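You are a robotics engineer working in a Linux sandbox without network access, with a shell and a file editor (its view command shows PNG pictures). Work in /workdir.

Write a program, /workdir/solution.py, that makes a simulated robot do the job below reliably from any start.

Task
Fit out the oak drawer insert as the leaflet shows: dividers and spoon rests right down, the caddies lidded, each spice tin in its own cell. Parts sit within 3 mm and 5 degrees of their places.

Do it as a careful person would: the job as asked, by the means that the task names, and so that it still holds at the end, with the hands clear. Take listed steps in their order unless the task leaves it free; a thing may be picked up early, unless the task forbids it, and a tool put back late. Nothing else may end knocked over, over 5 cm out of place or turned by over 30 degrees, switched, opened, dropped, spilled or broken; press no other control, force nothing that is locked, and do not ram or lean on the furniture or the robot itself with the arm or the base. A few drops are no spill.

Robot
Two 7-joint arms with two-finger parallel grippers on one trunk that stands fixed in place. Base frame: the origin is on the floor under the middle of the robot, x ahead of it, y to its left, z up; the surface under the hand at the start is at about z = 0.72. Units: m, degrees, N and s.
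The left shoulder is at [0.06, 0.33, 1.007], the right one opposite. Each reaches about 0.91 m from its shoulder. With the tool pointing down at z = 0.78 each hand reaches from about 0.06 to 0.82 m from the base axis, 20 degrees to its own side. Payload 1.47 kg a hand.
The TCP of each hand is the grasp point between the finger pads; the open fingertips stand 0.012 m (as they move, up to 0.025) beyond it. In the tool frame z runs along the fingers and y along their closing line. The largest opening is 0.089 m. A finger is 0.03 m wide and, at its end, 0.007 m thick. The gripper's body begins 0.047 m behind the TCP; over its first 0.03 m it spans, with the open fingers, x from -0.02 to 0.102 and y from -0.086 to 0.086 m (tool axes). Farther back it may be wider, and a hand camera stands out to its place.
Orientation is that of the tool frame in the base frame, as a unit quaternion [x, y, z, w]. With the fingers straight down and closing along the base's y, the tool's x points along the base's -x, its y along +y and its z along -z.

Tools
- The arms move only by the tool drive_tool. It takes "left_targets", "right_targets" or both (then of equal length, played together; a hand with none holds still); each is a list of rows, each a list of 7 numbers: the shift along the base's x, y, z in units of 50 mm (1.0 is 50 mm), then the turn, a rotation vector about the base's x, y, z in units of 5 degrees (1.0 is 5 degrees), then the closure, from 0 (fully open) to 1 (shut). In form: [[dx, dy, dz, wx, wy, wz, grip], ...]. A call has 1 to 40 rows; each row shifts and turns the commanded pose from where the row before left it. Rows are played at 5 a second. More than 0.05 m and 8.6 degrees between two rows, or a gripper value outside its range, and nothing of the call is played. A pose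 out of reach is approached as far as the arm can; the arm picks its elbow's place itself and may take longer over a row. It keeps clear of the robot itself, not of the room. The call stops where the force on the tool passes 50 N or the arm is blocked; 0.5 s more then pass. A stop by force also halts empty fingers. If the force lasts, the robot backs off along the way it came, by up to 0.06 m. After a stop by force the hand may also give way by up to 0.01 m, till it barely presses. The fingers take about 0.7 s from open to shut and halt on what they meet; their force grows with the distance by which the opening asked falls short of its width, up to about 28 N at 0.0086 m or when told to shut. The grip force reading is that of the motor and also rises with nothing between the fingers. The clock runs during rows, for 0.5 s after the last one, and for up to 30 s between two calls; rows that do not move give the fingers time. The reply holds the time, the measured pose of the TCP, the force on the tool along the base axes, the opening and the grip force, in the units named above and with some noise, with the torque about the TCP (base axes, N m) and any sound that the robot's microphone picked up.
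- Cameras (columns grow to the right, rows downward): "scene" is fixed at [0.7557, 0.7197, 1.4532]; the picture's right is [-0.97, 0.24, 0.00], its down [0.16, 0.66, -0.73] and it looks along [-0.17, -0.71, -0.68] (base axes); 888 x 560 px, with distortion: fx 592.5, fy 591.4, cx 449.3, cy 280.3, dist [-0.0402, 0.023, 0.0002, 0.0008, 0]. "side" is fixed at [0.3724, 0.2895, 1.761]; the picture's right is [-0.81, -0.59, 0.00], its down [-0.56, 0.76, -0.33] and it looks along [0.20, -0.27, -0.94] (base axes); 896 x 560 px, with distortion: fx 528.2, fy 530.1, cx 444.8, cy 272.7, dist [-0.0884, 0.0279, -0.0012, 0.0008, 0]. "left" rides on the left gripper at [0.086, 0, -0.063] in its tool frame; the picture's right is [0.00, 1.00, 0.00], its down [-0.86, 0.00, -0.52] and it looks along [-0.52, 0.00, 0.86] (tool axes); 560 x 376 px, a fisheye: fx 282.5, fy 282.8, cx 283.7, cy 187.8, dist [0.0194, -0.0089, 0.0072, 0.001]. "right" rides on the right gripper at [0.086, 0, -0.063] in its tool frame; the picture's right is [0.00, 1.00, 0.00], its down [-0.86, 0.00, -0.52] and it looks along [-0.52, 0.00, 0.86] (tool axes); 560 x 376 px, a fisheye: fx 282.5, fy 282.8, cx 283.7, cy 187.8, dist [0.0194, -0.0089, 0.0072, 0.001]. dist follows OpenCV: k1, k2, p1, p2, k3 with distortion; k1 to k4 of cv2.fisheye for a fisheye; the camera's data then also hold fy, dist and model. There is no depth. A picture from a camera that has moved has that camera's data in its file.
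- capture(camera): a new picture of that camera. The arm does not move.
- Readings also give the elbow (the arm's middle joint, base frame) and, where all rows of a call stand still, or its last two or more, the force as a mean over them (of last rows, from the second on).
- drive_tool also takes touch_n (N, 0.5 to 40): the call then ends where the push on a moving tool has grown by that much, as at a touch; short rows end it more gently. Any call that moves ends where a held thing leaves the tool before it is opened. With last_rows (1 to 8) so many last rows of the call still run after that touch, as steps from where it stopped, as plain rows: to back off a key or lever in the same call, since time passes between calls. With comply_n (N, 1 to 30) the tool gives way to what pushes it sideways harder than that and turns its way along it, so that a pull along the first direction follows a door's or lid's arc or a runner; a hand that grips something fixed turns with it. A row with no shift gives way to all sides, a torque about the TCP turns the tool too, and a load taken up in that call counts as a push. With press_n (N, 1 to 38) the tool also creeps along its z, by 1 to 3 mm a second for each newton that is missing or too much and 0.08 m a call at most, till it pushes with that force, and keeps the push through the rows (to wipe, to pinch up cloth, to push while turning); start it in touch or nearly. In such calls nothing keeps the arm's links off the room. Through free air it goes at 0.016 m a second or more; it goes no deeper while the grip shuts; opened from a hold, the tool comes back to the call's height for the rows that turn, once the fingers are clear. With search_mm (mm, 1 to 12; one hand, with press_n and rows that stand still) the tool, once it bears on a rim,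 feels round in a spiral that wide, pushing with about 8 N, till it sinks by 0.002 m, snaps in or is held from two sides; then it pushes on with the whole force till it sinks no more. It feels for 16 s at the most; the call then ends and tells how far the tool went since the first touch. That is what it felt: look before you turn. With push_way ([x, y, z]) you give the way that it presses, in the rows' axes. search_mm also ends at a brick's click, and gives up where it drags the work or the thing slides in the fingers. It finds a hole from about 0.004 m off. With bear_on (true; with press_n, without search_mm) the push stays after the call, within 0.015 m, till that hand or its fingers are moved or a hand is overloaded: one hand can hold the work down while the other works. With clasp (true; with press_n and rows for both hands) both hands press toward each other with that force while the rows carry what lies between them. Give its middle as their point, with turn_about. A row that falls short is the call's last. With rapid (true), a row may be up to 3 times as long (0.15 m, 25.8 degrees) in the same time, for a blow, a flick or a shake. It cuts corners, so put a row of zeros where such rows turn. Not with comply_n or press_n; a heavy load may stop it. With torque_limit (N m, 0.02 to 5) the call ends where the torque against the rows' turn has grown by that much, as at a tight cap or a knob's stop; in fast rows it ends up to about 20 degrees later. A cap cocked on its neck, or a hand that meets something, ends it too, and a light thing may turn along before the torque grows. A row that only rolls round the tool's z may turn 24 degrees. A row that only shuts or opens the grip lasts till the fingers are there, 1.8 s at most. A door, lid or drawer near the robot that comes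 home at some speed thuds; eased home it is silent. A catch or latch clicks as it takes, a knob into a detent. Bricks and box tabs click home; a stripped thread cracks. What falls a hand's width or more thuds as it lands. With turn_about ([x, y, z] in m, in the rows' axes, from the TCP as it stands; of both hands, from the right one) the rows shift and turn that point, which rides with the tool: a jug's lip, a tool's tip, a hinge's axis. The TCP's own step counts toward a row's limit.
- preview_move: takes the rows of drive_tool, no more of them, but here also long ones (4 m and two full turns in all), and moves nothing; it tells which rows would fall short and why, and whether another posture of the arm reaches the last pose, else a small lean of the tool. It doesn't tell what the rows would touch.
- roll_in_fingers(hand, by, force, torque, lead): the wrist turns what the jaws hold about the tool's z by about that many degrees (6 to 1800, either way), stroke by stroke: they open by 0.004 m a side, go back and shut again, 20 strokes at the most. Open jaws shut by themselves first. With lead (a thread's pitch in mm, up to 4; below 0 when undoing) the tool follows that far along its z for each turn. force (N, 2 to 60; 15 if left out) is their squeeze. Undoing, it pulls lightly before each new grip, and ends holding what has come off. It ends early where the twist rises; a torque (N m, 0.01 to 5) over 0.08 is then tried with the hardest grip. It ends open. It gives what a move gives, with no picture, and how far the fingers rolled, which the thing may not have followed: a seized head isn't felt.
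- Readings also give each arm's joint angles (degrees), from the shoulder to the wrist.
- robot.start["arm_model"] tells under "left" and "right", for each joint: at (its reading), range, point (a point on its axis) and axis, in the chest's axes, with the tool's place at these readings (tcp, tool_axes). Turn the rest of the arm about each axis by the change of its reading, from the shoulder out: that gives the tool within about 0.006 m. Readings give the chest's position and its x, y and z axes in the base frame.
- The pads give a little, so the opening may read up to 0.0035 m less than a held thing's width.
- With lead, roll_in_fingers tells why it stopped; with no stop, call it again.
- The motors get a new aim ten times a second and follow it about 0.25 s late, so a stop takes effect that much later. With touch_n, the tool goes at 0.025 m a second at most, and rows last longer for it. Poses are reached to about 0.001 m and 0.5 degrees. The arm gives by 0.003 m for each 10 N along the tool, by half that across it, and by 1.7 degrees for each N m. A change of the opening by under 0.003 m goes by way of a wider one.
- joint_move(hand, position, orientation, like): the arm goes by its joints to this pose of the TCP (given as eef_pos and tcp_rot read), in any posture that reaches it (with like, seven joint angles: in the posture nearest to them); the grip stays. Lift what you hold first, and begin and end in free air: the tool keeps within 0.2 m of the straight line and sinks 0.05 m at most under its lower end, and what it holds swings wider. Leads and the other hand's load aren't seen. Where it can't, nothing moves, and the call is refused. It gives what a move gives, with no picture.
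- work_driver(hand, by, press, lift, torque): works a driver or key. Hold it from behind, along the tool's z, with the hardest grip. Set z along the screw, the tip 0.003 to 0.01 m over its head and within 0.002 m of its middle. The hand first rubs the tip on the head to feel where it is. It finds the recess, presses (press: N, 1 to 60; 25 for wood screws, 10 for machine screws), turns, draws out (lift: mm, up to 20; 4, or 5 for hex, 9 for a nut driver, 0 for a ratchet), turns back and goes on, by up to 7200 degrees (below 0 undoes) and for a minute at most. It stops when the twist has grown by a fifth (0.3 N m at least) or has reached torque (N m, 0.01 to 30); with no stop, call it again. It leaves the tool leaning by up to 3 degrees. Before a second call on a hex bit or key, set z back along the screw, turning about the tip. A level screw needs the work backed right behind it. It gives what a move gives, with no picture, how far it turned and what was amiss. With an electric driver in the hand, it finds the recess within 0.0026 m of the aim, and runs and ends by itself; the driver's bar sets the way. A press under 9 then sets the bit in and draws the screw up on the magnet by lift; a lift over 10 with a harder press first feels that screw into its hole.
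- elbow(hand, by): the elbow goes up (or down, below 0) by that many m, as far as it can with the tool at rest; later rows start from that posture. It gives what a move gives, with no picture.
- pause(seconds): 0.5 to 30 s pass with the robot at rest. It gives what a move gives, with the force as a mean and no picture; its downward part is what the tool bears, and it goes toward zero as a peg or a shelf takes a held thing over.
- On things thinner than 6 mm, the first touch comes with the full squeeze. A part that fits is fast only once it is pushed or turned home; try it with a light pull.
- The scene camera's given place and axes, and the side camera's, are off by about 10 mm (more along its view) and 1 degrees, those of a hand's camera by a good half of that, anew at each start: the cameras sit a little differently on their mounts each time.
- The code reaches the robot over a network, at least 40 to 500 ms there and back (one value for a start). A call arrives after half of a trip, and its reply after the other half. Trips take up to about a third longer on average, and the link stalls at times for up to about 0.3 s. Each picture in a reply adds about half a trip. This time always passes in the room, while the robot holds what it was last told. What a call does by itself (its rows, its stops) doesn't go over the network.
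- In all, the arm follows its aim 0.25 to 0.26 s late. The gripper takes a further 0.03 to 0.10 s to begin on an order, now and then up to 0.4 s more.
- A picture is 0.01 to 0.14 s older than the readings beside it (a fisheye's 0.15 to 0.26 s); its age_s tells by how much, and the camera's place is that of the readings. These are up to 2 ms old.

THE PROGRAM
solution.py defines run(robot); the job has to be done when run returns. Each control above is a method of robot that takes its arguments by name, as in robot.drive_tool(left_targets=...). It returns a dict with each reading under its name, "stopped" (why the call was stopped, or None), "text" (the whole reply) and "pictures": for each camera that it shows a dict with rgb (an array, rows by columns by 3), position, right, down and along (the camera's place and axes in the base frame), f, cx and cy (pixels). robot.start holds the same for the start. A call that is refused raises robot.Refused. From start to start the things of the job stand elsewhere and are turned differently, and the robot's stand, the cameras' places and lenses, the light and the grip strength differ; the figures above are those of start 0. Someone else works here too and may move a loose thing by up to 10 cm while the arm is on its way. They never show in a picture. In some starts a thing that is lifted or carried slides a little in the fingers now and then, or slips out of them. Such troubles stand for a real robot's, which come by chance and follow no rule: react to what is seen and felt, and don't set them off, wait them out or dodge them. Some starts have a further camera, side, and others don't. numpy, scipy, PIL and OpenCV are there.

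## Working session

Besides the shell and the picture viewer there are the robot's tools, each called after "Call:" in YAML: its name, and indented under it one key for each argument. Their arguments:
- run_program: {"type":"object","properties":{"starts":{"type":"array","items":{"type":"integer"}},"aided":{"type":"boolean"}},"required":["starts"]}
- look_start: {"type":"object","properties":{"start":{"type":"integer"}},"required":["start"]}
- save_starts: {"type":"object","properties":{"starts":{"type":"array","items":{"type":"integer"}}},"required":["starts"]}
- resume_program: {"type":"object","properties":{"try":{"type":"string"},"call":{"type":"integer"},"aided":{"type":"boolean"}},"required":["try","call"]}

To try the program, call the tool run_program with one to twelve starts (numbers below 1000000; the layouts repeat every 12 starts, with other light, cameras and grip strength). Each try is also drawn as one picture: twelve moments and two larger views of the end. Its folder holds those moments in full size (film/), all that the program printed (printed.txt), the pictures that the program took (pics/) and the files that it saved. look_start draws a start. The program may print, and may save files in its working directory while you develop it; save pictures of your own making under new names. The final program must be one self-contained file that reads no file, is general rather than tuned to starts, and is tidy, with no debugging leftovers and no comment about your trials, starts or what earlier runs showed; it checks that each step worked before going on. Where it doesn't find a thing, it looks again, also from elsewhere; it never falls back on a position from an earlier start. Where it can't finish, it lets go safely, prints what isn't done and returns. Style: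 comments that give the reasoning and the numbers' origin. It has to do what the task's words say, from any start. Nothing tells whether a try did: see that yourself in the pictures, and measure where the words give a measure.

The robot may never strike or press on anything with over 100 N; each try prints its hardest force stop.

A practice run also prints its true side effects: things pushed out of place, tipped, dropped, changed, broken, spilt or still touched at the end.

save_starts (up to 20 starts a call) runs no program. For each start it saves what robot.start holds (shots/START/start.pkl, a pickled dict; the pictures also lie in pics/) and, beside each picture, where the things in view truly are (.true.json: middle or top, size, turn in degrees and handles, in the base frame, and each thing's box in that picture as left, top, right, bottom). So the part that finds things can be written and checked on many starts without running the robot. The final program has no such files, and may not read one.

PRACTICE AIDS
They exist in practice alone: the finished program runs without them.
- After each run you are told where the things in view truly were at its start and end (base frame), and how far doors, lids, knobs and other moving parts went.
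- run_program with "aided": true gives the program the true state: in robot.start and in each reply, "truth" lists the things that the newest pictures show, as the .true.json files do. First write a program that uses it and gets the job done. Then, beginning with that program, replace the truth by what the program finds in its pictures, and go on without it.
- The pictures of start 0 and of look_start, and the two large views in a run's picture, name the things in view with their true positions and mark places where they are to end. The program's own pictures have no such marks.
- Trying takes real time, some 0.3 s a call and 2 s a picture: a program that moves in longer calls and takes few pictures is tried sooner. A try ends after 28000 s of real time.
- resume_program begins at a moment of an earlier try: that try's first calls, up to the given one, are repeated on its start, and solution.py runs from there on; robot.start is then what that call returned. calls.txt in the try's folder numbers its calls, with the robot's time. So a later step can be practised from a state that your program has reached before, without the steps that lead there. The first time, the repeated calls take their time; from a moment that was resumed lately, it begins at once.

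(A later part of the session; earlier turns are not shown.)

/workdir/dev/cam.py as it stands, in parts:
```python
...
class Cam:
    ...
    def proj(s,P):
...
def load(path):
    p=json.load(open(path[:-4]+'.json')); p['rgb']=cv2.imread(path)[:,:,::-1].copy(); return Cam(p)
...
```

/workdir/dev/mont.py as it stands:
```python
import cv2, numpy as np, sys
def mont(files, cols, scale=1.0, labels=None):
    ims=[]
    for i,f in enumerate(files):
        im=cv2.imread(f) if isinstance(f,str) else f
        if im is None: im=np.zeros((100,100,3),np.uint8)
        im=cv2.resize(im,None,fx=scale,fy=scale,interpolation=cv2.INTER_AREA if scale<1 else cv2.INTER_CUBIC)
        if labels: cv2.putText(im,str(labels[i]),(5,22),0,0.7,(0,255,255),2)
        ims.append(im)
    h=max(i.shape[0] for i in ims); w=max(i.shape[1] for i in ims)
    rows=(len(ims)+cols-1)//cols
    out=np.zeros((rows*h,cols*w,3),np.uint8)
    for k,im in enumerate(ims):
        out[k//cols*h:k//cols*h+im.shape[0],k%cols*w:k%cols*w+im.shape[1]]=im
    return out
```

View /workdir/view/a.png

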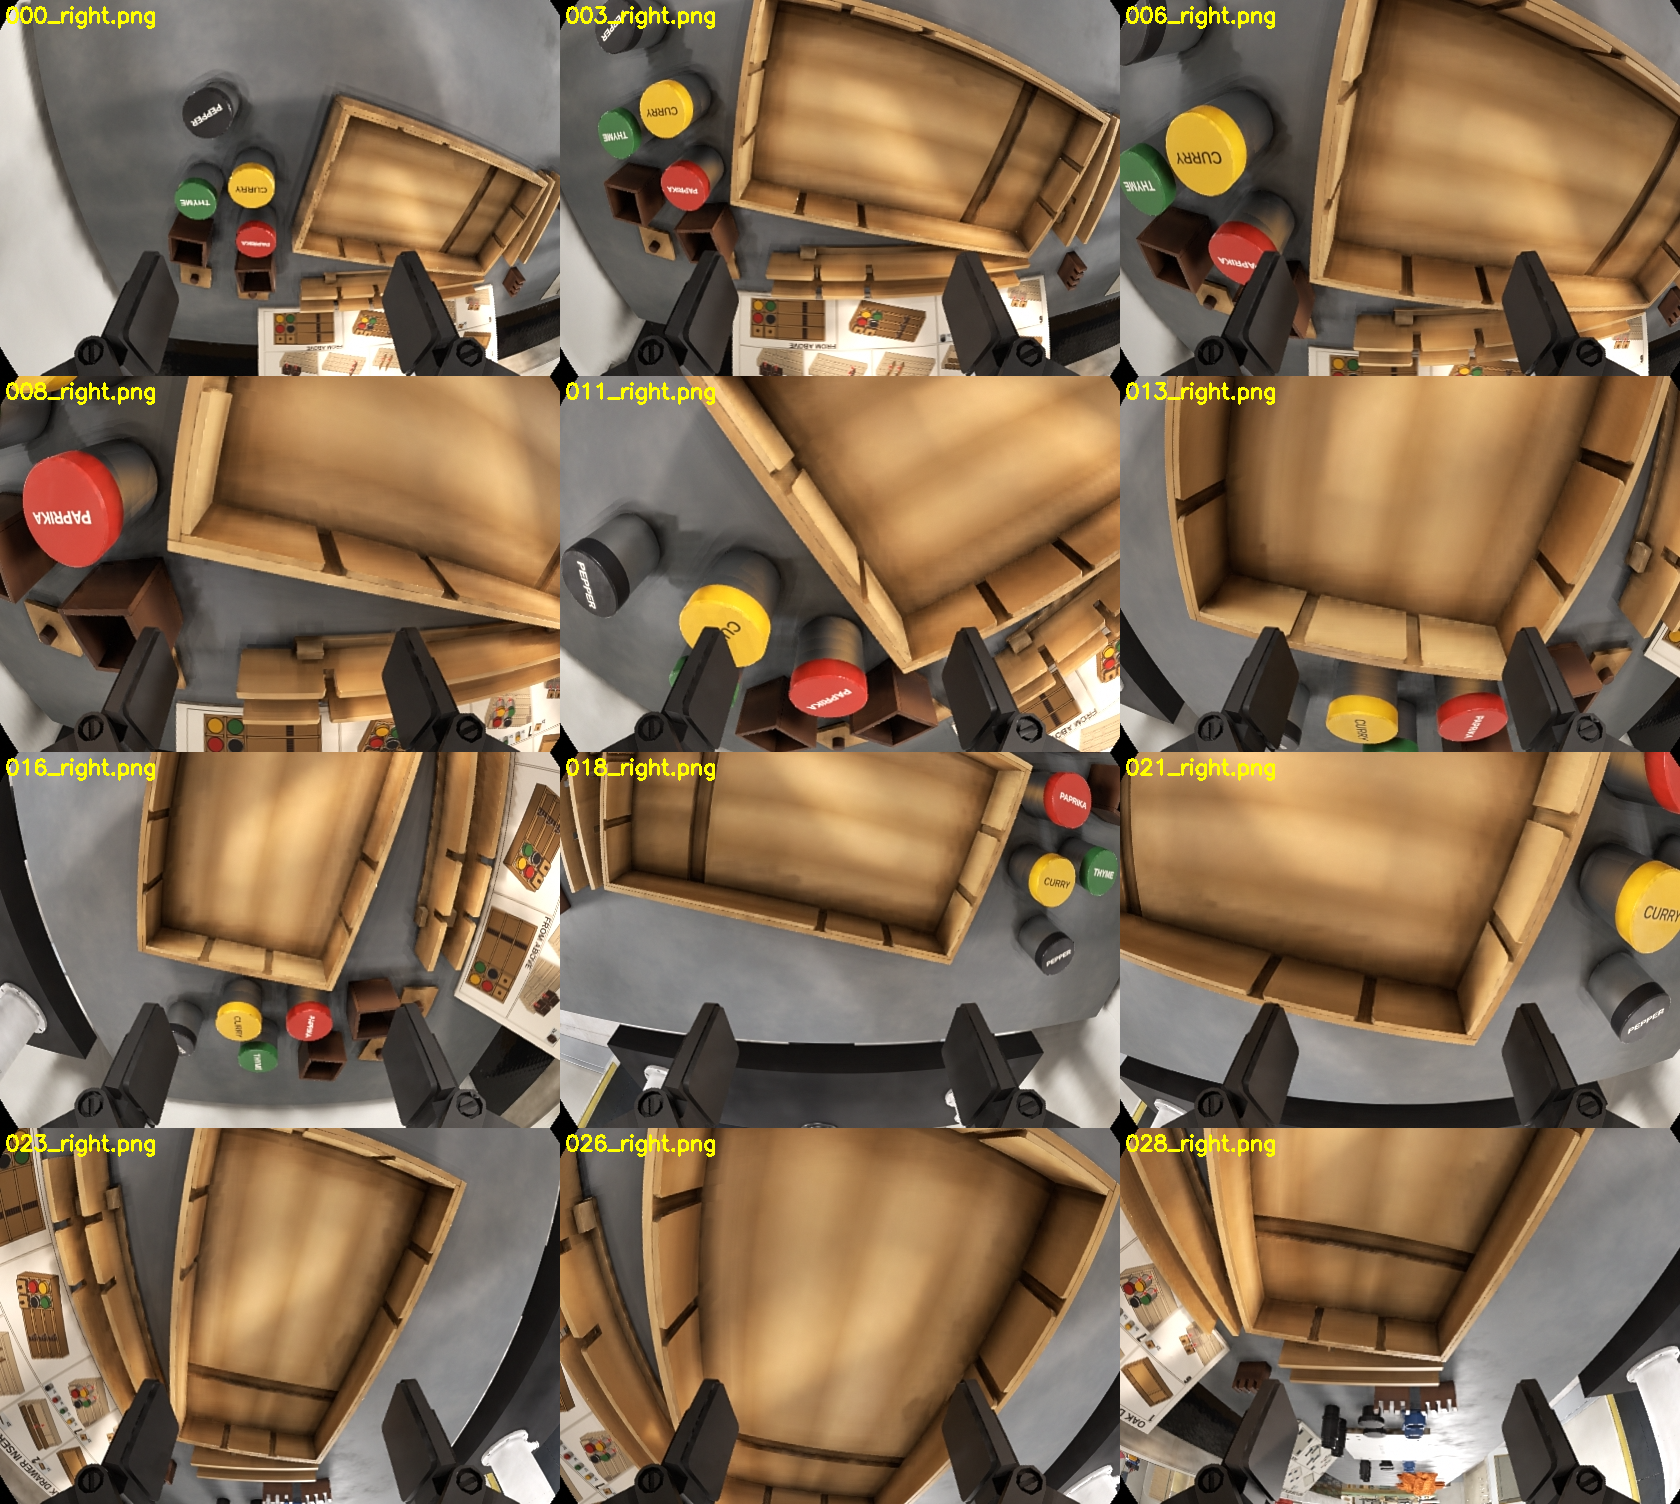

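View /workdir/view/b.png

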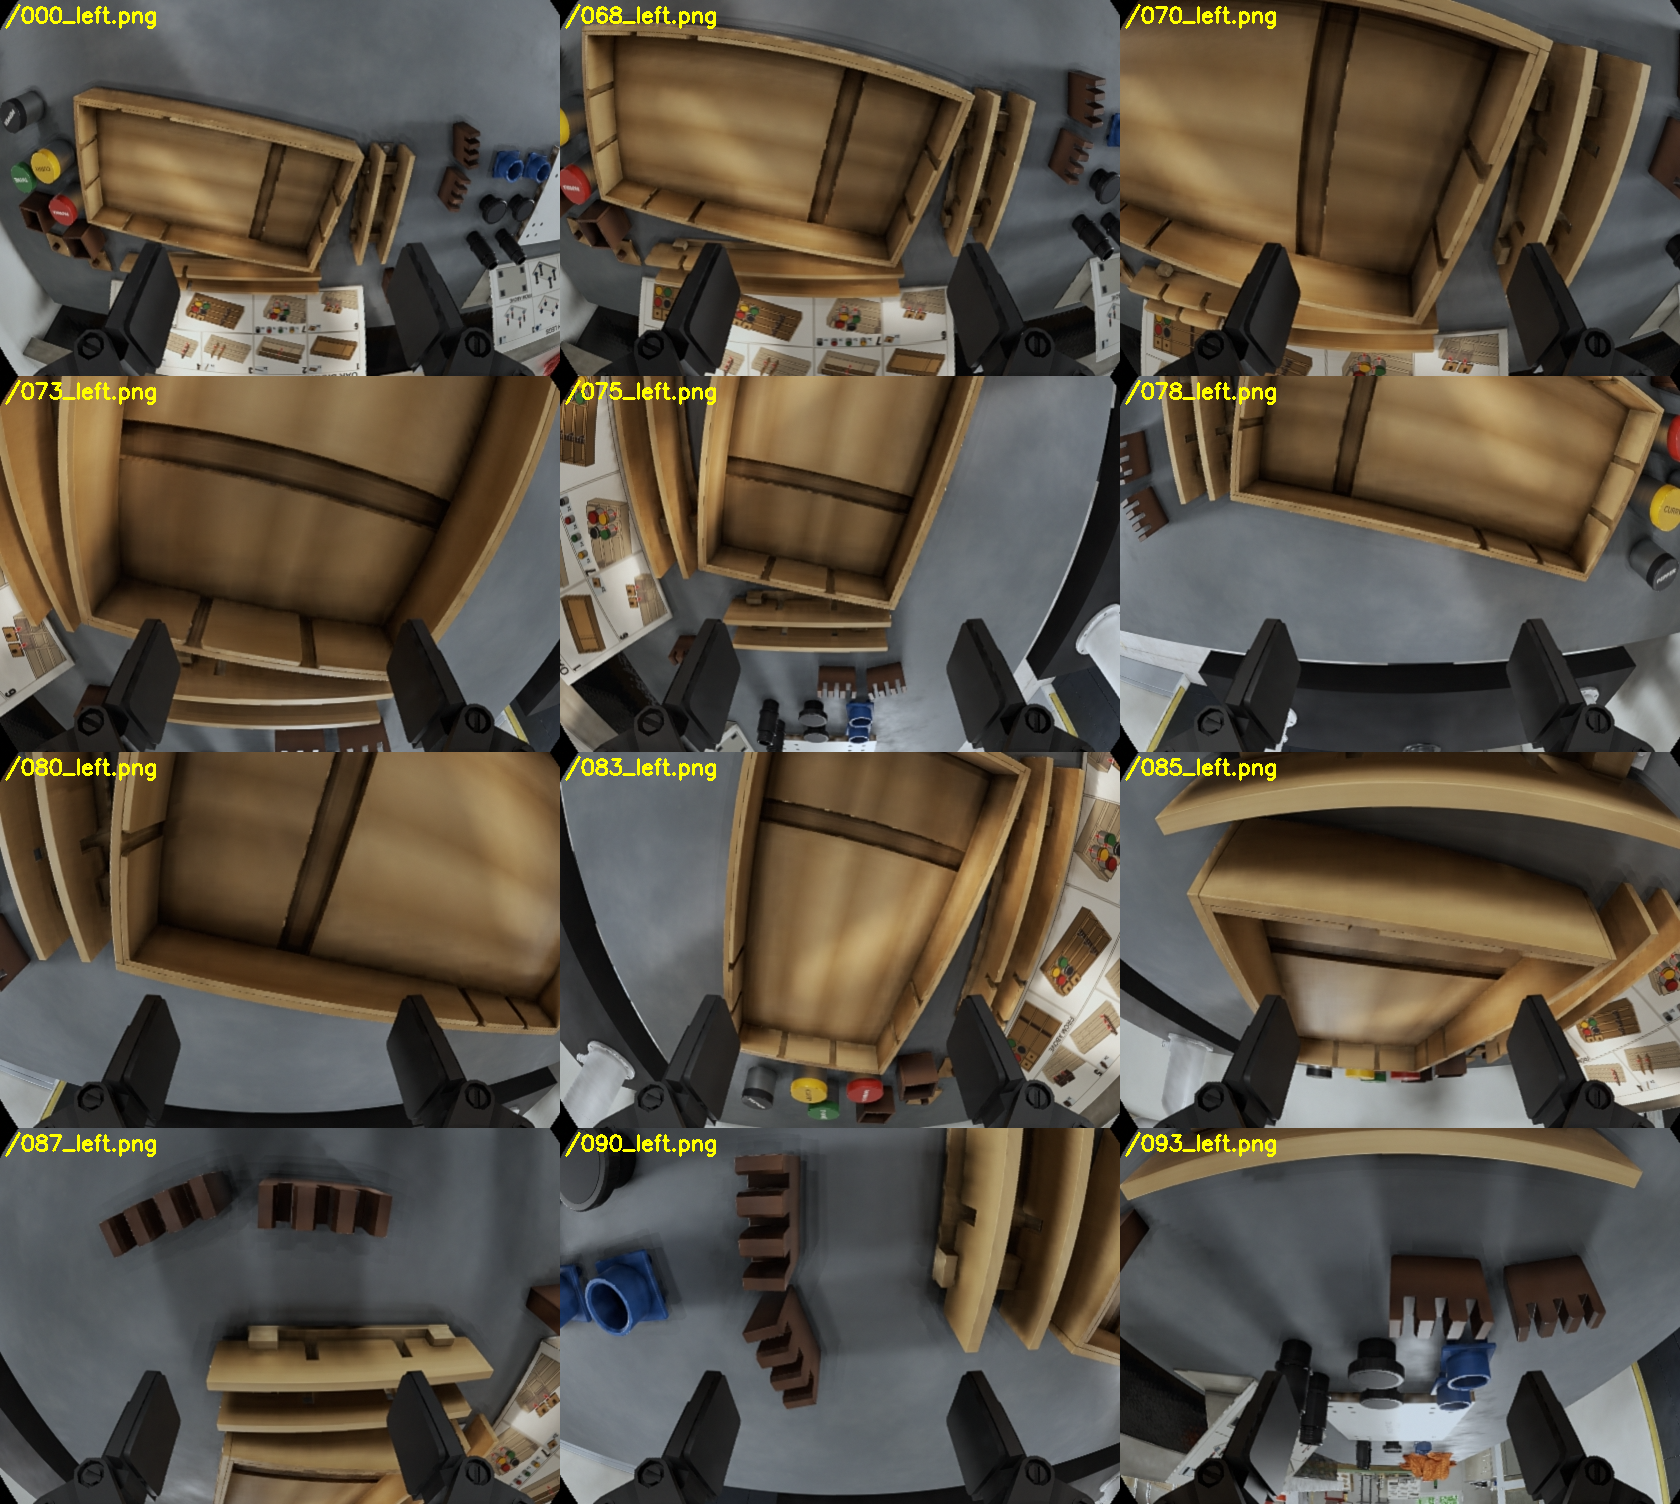

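```bash
cd /workdir; python3 -c "
import pickle,numpy as np
for i in list(range(14))+[17,29]:
    s=pickle.load(open(f'shots/{i}/start.pkl','rb'))
    print(i,s['left_eef_pos'],s['left_joint angles'],s['left_elbow'][1:],'|',s['right_eef_pos'],s['right_joint angles'],s['right_elbow'][1:])
print(s.keys()); print(s['chest position'],s['chest axes'])
for h in ('left','right'):
    print(s['arm_model'][h])
print({k:v for k,v in s['pictures']['left'].items() if k!='rgb'})
"
```

```text
0 [0.449, 0.1129, 1.0329] [32.0, -6.5, -2.6, 113.2, -0.3, 73.3, -150.5] [0.324, 1.3032] | [0.4316, -0.2366, 1.0105] [68.5, -27.6, -45.8, 127.3, -20.2, 73.7, -147.9] [-0.4399, 1.2811]
1 [0.4512, 0.103, 1.0375] [28.7, -5.2, 1.4, 111.1, 0.1, 74.1, -149.9] [0.3166, 1.3048] | [0.4363, -0.3075, 1.0154] [-65.2, -38.2, 53.7, 126.6, 30.4, 79.9, 155.8] [-0.1702, 1.2578]
2 [0.4395, 0.1451, 0.9879] [39.7, -10.0, -12.9, 124.0, -2.4, 65.8, -152.0] [0.3419, 1.3047] | [0.3968, -0.2384, 1.0764] [76.3, -39.2, -42.8, 121.9, -25.5, 89.0, -138.9] [-0.4909, 1.2575]
3 [0.5059, 0.1916, 0.971] [14.4, -0.6, 2.8, 116.9, 0.0, 63.6, -162.7] [0.3143, 1.3018] | [0.4492, -0.3236, 1.0359] [64.9, -31.3, -51.1, 122.2, -24.3, 79.7, -157.2] [-0.4608, 1.2742]
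4 [0.4442, 0.1299, 0.9908] [41.7, -8.0, -13.5, 121.5, -2.0, 66.3, -150.8] [0.3328, 1.3029] | [0.4362, -0.3081, 1.0131] [-65.3, -38.4, 53.9, 127.0, 30.6, 79.6, 155.7] [-0.1665, 1.2553]
5 [0.3764, 0.1079, 1.0723] [60.5, -19.4, -21.2, 117.8, -7.0, 80.5, -138.4] [0.3851, 1.2987] | [0.5377, -0.3133, 0.9706] [101.9, -32.5, -86.2, 112.6, -34.1, 73.0, -152.3] [-0.4731, 1.2566]
6 [0.3725, 0.1205, 1.0725] [60.9, -21.8, -22.0, 119.4, -8.1, 81.0, -138.4] [0.3938, 1.2968] | [0.5545, -0.333, 1.0051] [104.9, -36.7, -85.8, 104.3, -37.2, 81.0, -153.1] [-0.4819, 1.2442]
7 [0.4558, 0.0808, 0.979] [28.1, -0.8, 4.1, 115.8, 0.1, 64.9, -147.8] [0.3068, 1.3013] | [0.4185, -0.1976, 1.047] [81.2, -31.4, -47.9, 121.7, -23.0, 81.2, -138.5] [-0.4579, 1.2759]
8 [0.4444, 0.1288, 1.0258] [51.0, -9.2, -21.8, 116.5, -3.6, 72.2, -149.3] [0.3438, 1.3044] | [0.5004, -0.25, 1.0039] [74.6, -11.6, -60.0, 116.7, -10.7, 69.5, -161.1] [-0.3733, 1.2981]
9 [0.3807, 0.0921, 1.0575] [50.0, -15.9, -11.6, 118.1, -3.3, 77.5, -140.4] [0.3617, 1.302] | [0.4043, -0.2251, 1.0307] [77.7, -37.5, -46.6, 127.6, -26.6, 81.2, -137.9] [-0.4852, 1.2621]
10 [0.4458, 0.1245, 1.0139] [40.6, -7.9, -11.9, 117.6, -1.7, 70.1, -150.5] [0.3324, 1.3039] | [0.2465, -0.5571, 1.0737] [-49.6, -36.1, -0.7, 131.3, -0.5, 84.8, 129.9] [-0.2299, 1.2733]
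11 [0.4426, 0.1353, 1.0565] [54.4, -10.8, -24.9, 112.6, -4.6, 77.2, -149.0] [0.3484, 1.3043] | [0.3779, -0.2669, 1.0763] [73.4, -45.5, -40.6, 125.1, -27.8, 92.2, -138.8] [-0.5112, 1.243]
12 [0.4444, 0.1293, 1.0002] [44.3, -8.3, -15.7, 120.1, -2.4, 67.9, -150.4] [0.3334, 1.3043] | [0.3917, -0.2463, 1.0681] [75.2, -41.1, -42.6, 124.1, -26.4, 88.7, -138.8] [-0.4976, 1.2507]
13 [0.4481, 0.1158, 1.0117] [31.7, -6.5, -2.7, 116.7, -0.3, 69.8, -150.8] [0.3212, 1.3061] | [0.3999, -0.2328, 1.064] [76.3, -38.0, -43.6, 123.3, -25.2, 86.6, -139.0] [-0.4858, 1.2615]
17 [0.4306, 0.1697, 1.0538] [39.6, -15.1, -14.2, 117.9, -3.8, 76.9, -153.2] [0.3575, 1.3057] | [0.399, -0.2348, 1.0765] [76.8, -38.4, -43.1, 121.4, -25.3, 88.6, -138.8] [-0.4866, 1.2584]
29 [0.4391, 0.1456, 0.9889] [39.7, -10.1, -12.9, 124.0, -2.5, 65.9, -152.0] [0.3396, 1.3041] | [0.4014, -0.2307, 1.0765] [77.3, -37.7, -43.5, 121.0, -25.0, 88.3, -138.8] [-0.483, 1.2622]
dict_keys(['stopped', 'text', 't', 'left_eef_pos', 'left_tcp_rot', 'left_wrist_force', 'left_moment', 'left_opening', 'left_finger_force', 'left_joint angles', 'left_elbow', 'right_eef_pos', 'right_tcp_rot', 'right_wrist_force', 'right_moment', 'right_opening', 'right_finger_force', 'right_joint angles', 'right_elbow', 'chest position', 'chest axes', 'pictures', 'arm_model'])
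[-0.0001, -0.0001, 1.0071] [[1.0, 0.0004, 0.0], [-0.0004, 1.0, 0.0], [0.0, 0.0, 1.0]]
{'at': [39.68, -10.13, -12.89, 123.96, -2.46, 65.94, -152.0], 'range': [[-175.0, 175.0], [-116.0, 118.0], [-175.0, 175.0], [-3.0, 181.0], [-175.0, 175.0], [-95.0, 178.0], [-175.0, 175.0]], 'point': [[0.06, 0.33, 0.0], [0.06, 0.33, 0.0], [0.0203, 0.3629, 0.2884], [0.0666, 0.3398, 0.2974], [0.3722, 0.1811, 0.2285], [0.3722, 0.1811, 0.2285], [0.4393, 0.1455, 0.1315]], 'axis': [[0.0, 0.0, -1.0], [0.6385, 0.7697, 0.0], [0.1354, -0.1123, -0.9844], [0.4533, 0.8905, -0.0393], [-0.8064, 0.4284, 0.4077], [0.4692, 0.8831, 0.0], [0.0001, 0.0, 1.0]], 'slides': [False, False, False, False, False, False, False], 'tcp': [0.4393, 0.1455, -0.0183], 'tool_axes': [[-1.0, -0.0004, 0.0001], [-0.0004, 1.0, 0.0], [-0.0001, 0.0, -1.0]]}
{'at': [77.32, -37.66, -43.48, 120.98, -24.98, 88.28, -138.8], 'range': [[-175.0, 175.0], [-116.0, 118.0], [-175.0, 175.0], [-3.0, 181.0], [-175.0, 175.0], [-95.0, 178.0], [-175.0, 175.0]], 'point': [[0.06, -0.33, 0.0], [0.06, -0.33, 0.0], [0.0207, -0.5046, 0.232], [0.0626, -0.4832, 0.2552], [0.3433, -0.2812, 0.3161], [0.3433, -0.2812, 0.3161], [0.4008, -0.2311, 0.2193]], 'axis': [[0.0, 0.0, 1.0], [-0.9756, 0.2196, 0.0], [-0.1341, -0.5961, 0.7917], [-0.5883, 0.6908, 0.4204], [0.7527, 0.6578, -0.0274], [-0.658, 0.753, -0.0019], [0.0032, 0.0002, -1.0]], 'slides': [False, False, False, False, False, False, False], 'tcp': [0.4013, -0.2311, 0.0695], 'tool_axes': [[-1.0, 0.0009, -0.0032], [0.0009, 1.0, 0.0002], [0.0032, 0.0002, -1.0]]}
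{'position': array([0.3531, 0.1456, 1.0524]), 'right': array([0.0015, 1.    , 0.0014]), 'down': array([ 0.8563, -0.0021,  0.5165]), 'along': array([ 5.165e-01,  4.000e-04, -8.563e-01]), 'f': 282.5, 'cx': 283.7, 'cy': 187.8, 'fy': 282.8, 'dist': array([ 0.0194, -0.0089,  0.0072,  0.001 ]), 'model': 'fisheye', 'age_s': 0.238}
```

```bash
cd /workdir; python3 -c "
import sys,glob; sys.path.insert(0,'dev')
from mont import *; from cam import *
ims=[]
for i in range(12):
    f=f'shots/{i}/pics/000_side.png'
    import os
    if not os.path.exists(f): f=f'shots/{i+12}/pics/000_side.png'
    if not os.path.exists(f): f=f'shots/{i}/pics/000_scene.png'
    c=load(f)
    X,Y=np.meshgrid(np.arange(1.05,0.15,-0.003),np.arange(0.8,-0.8,-0.003),indexing='ij')
    uv=c.proj(np.stack([X,Y,X*0+0.72],-1)).astype(np.float32)
    im=cv2.remap(c.rgb[:,:,::-1].copy(),uv[...,0],uv[...,1],cv2.INTER_LINEAR)
    for y in (-0.6,0.48): cv2.line(im,(int((0.8-y)/0.003),0),(int((0.8-y)/0.003),300),(0,0,255),1)
    ims.append(im)
cv2.imwrite('view/a.png',mont(ims,3,1.0,list(range(12))))
"
```

```text
(no output)
```

View /workdir/view/a.png

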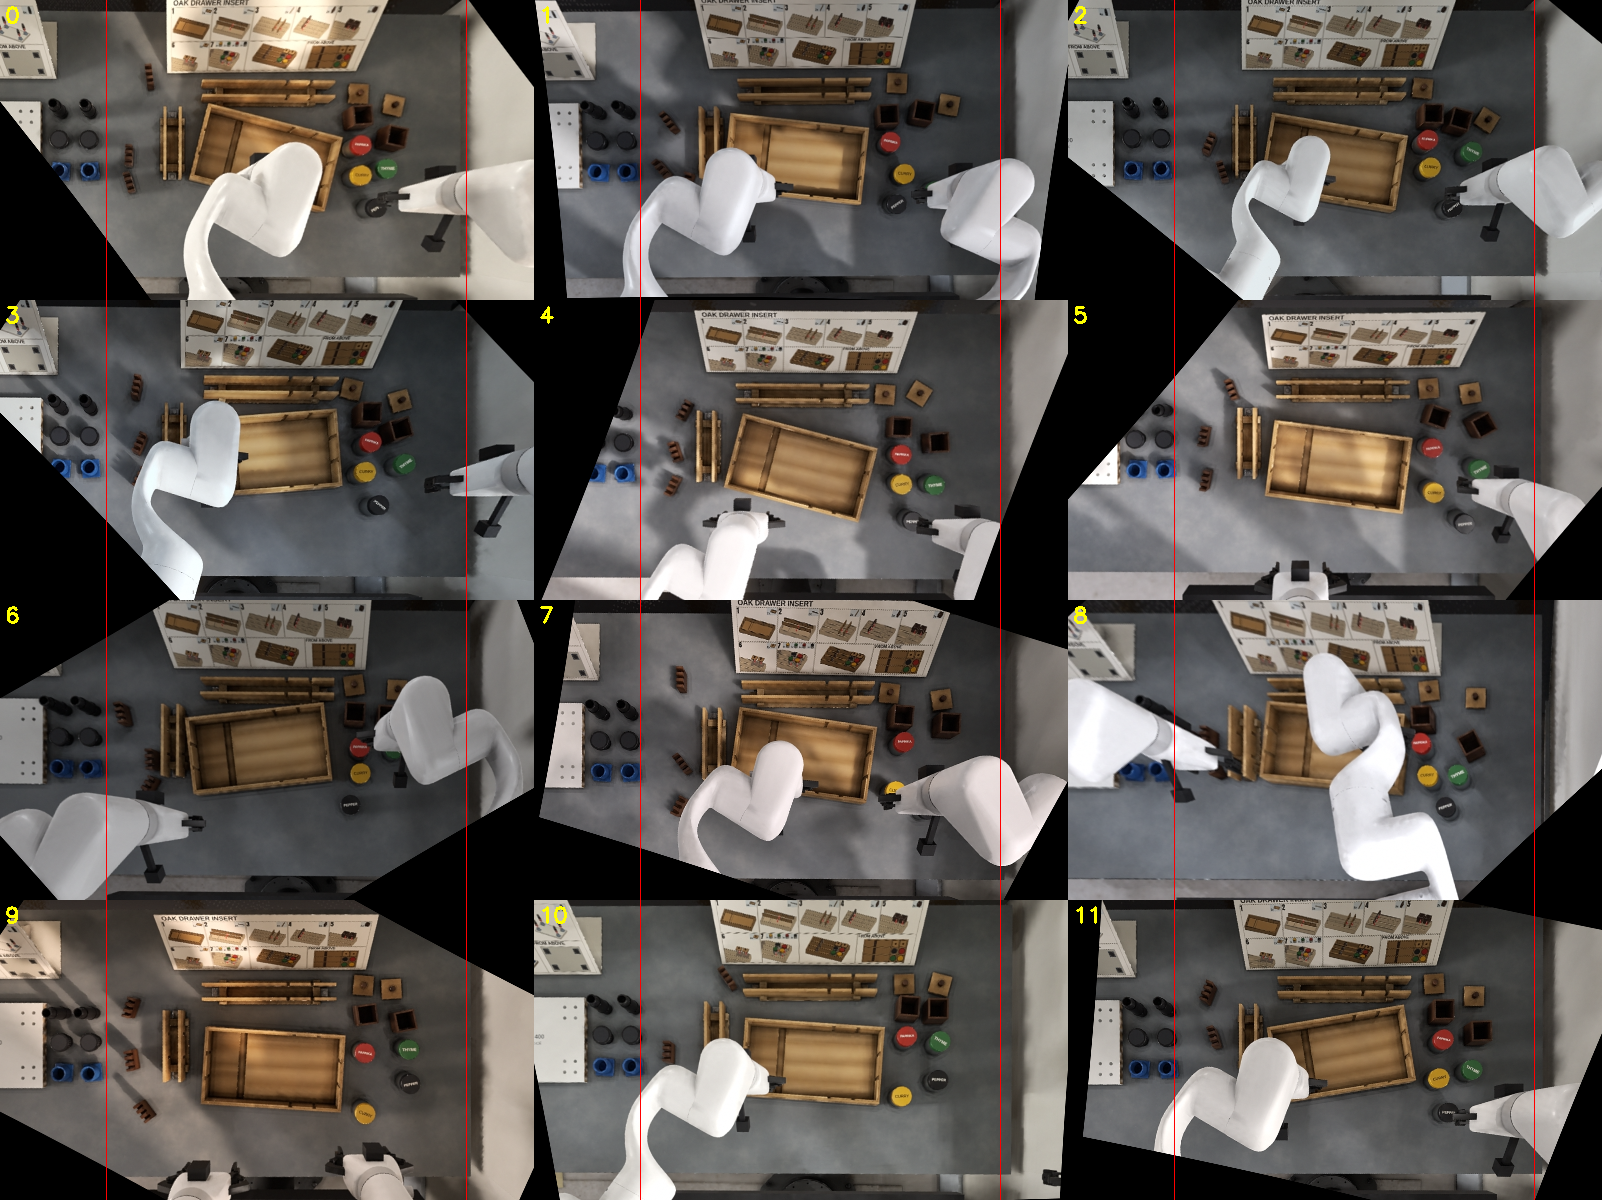

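```bash
mkdir -p /workdir/src && cd /workdir && cat > dev/ex5.py <<'EOF'
import numpy as np, pickle
from scipy.spatial.transform import Rotation as Rot
def pose(p=(0,0,0),R=np.eye(3)):
    T=np.eye(4); T[:3,:3]=R; T[:3,3]=p; return T
def turn(v): return Rot.from_rotvec(v,degrees=True).as_matrix()
def rotvec(R): return Rot.from_matrix(R).as_rotvec(degrees=True)
def wrap(a): return (a+180)%360-180
DOWN=np.diag([1.,-1,-1])
def attitude(yaw,tilt=(0,0)): return turn([tilt[0],tilt[1],0])@turn([0,0,yaw])@DOWN
class Hand:
    def __init__(s,name):
        s.name=name; s.side=1 if name=='left' else -1; s.shoulder=np.array([60,330*s.side,1007.]); s.grip=0.
    def read(s,r):
        s.at=pose(np.array(r[s.name+'_eef_pos'])*1e3,Rot.from_quat(r[s.name+'_tcp_rot']).as_matrix()); s.joints=r[s.name+'_joint angles']; s.elbow=r[s.name+'_elbow']
    def angles(s,T):
        z=T[:3,2]; a=np.cross([0,0,-1],z); n=np.linalg.norm(a)
        tilt=a/max(n,1e-9)*np.degrees(np.arctan2(n,-z[2])); x=turn(-tilt)@T[:3,0]
        w=T[:3,3]-247*z-s.shoulder; az=np.degrees(np.arctan2(w[1],w[0]))
        return np.r_[az+wrap(np.degrees(np.arctan2(x[1],x[0]))-az),tilt[:2]]
def run(robot):
    H=[Hand('left'),Hand('right')]
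    def read(r):
        for h in H: h.read(r)
    read(robot.start)
    def move(h,T,still=2):
        a0,a1=h.angles(h.at),h.angles(T); d=T[:3,3]-h.at[:3,3]
        n=int(max(1,np.ceil(np.linalg.norm(d)/45),np.ceil((abs(a1[0]-a0[0])+np.linalg.norm(a1[1:]-a0[1:]))/8)))
        Rs=[attitude(a[0],a[1:]) for a in np.linspace(a0,a1,n+1)]
        rows=[[float(x) for x in (*(d/n/50),*(rotvec(b@a.T)/5),h.grip)] for a,b in zip(Rs,Rs[1:])]+[[0]*6+[h.grip]]*still
        while rows:
            r=robot.drive_tool(**{h.name+'_targets':rows[:40]}); rows=rows[40:]; read(r)
        e=np.linalg.norm(h.at[:3,3]-T[:3,3])
        if e>5 or r['stopped']: print('ERR',h.name,T[:3,3],round(e,1),r['stopped'])
        return r
    home=lambda h: pose([400,300*h.side,980],attitude(0))
    for h in H:
        T=home(h)
        r=robot.joint_move(hand=h.name,position=(T[:3,3]/1e3).tolist(),orientation=Rot.from_matrix(T[:3,:3]).as_quat().tolist(),like=[0,-15,0,130,0,65,0]); read(r)
        print(h.name,h.joints,r['stopped'],r['t'])
    log=[]
    for h in H:
        s=h.side
        for x,y,z,yaw,tx,ty in [(430,300,930,0,0,-20),(560,380,900,0,0,-25),(680,330,900,0,0,-30),(680,100,900,0,-10,-30),(540,20,930,0,0,-25),(430,120,880,0,0,0),(560,150,880,-100,-20,0),(600,60,870,-125,0,0),(560,120,880,90,0,0),(600,250,880,100,15,0)]:
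            r=move(h,pose([x,y*s,z],attitude(yaw*s,(tx*s,ty))))
            p=robot.capture(camera=h.name)
            log.append(dict(hand=h.name,at=h.at,joints=h.joints,elbow=h.elbow,pic={k:v for k,v in p['pictures'][h.name].items() if k!='rgb'},truth=p.get('truth')))
        move(h,home(h)); print(h.name,h.joints,r['t'])
    pickle.dump(log,open('survey.pkl','wb'))
EOF
cp dev/ex5.py solution.py
```

```text
(no output)
```

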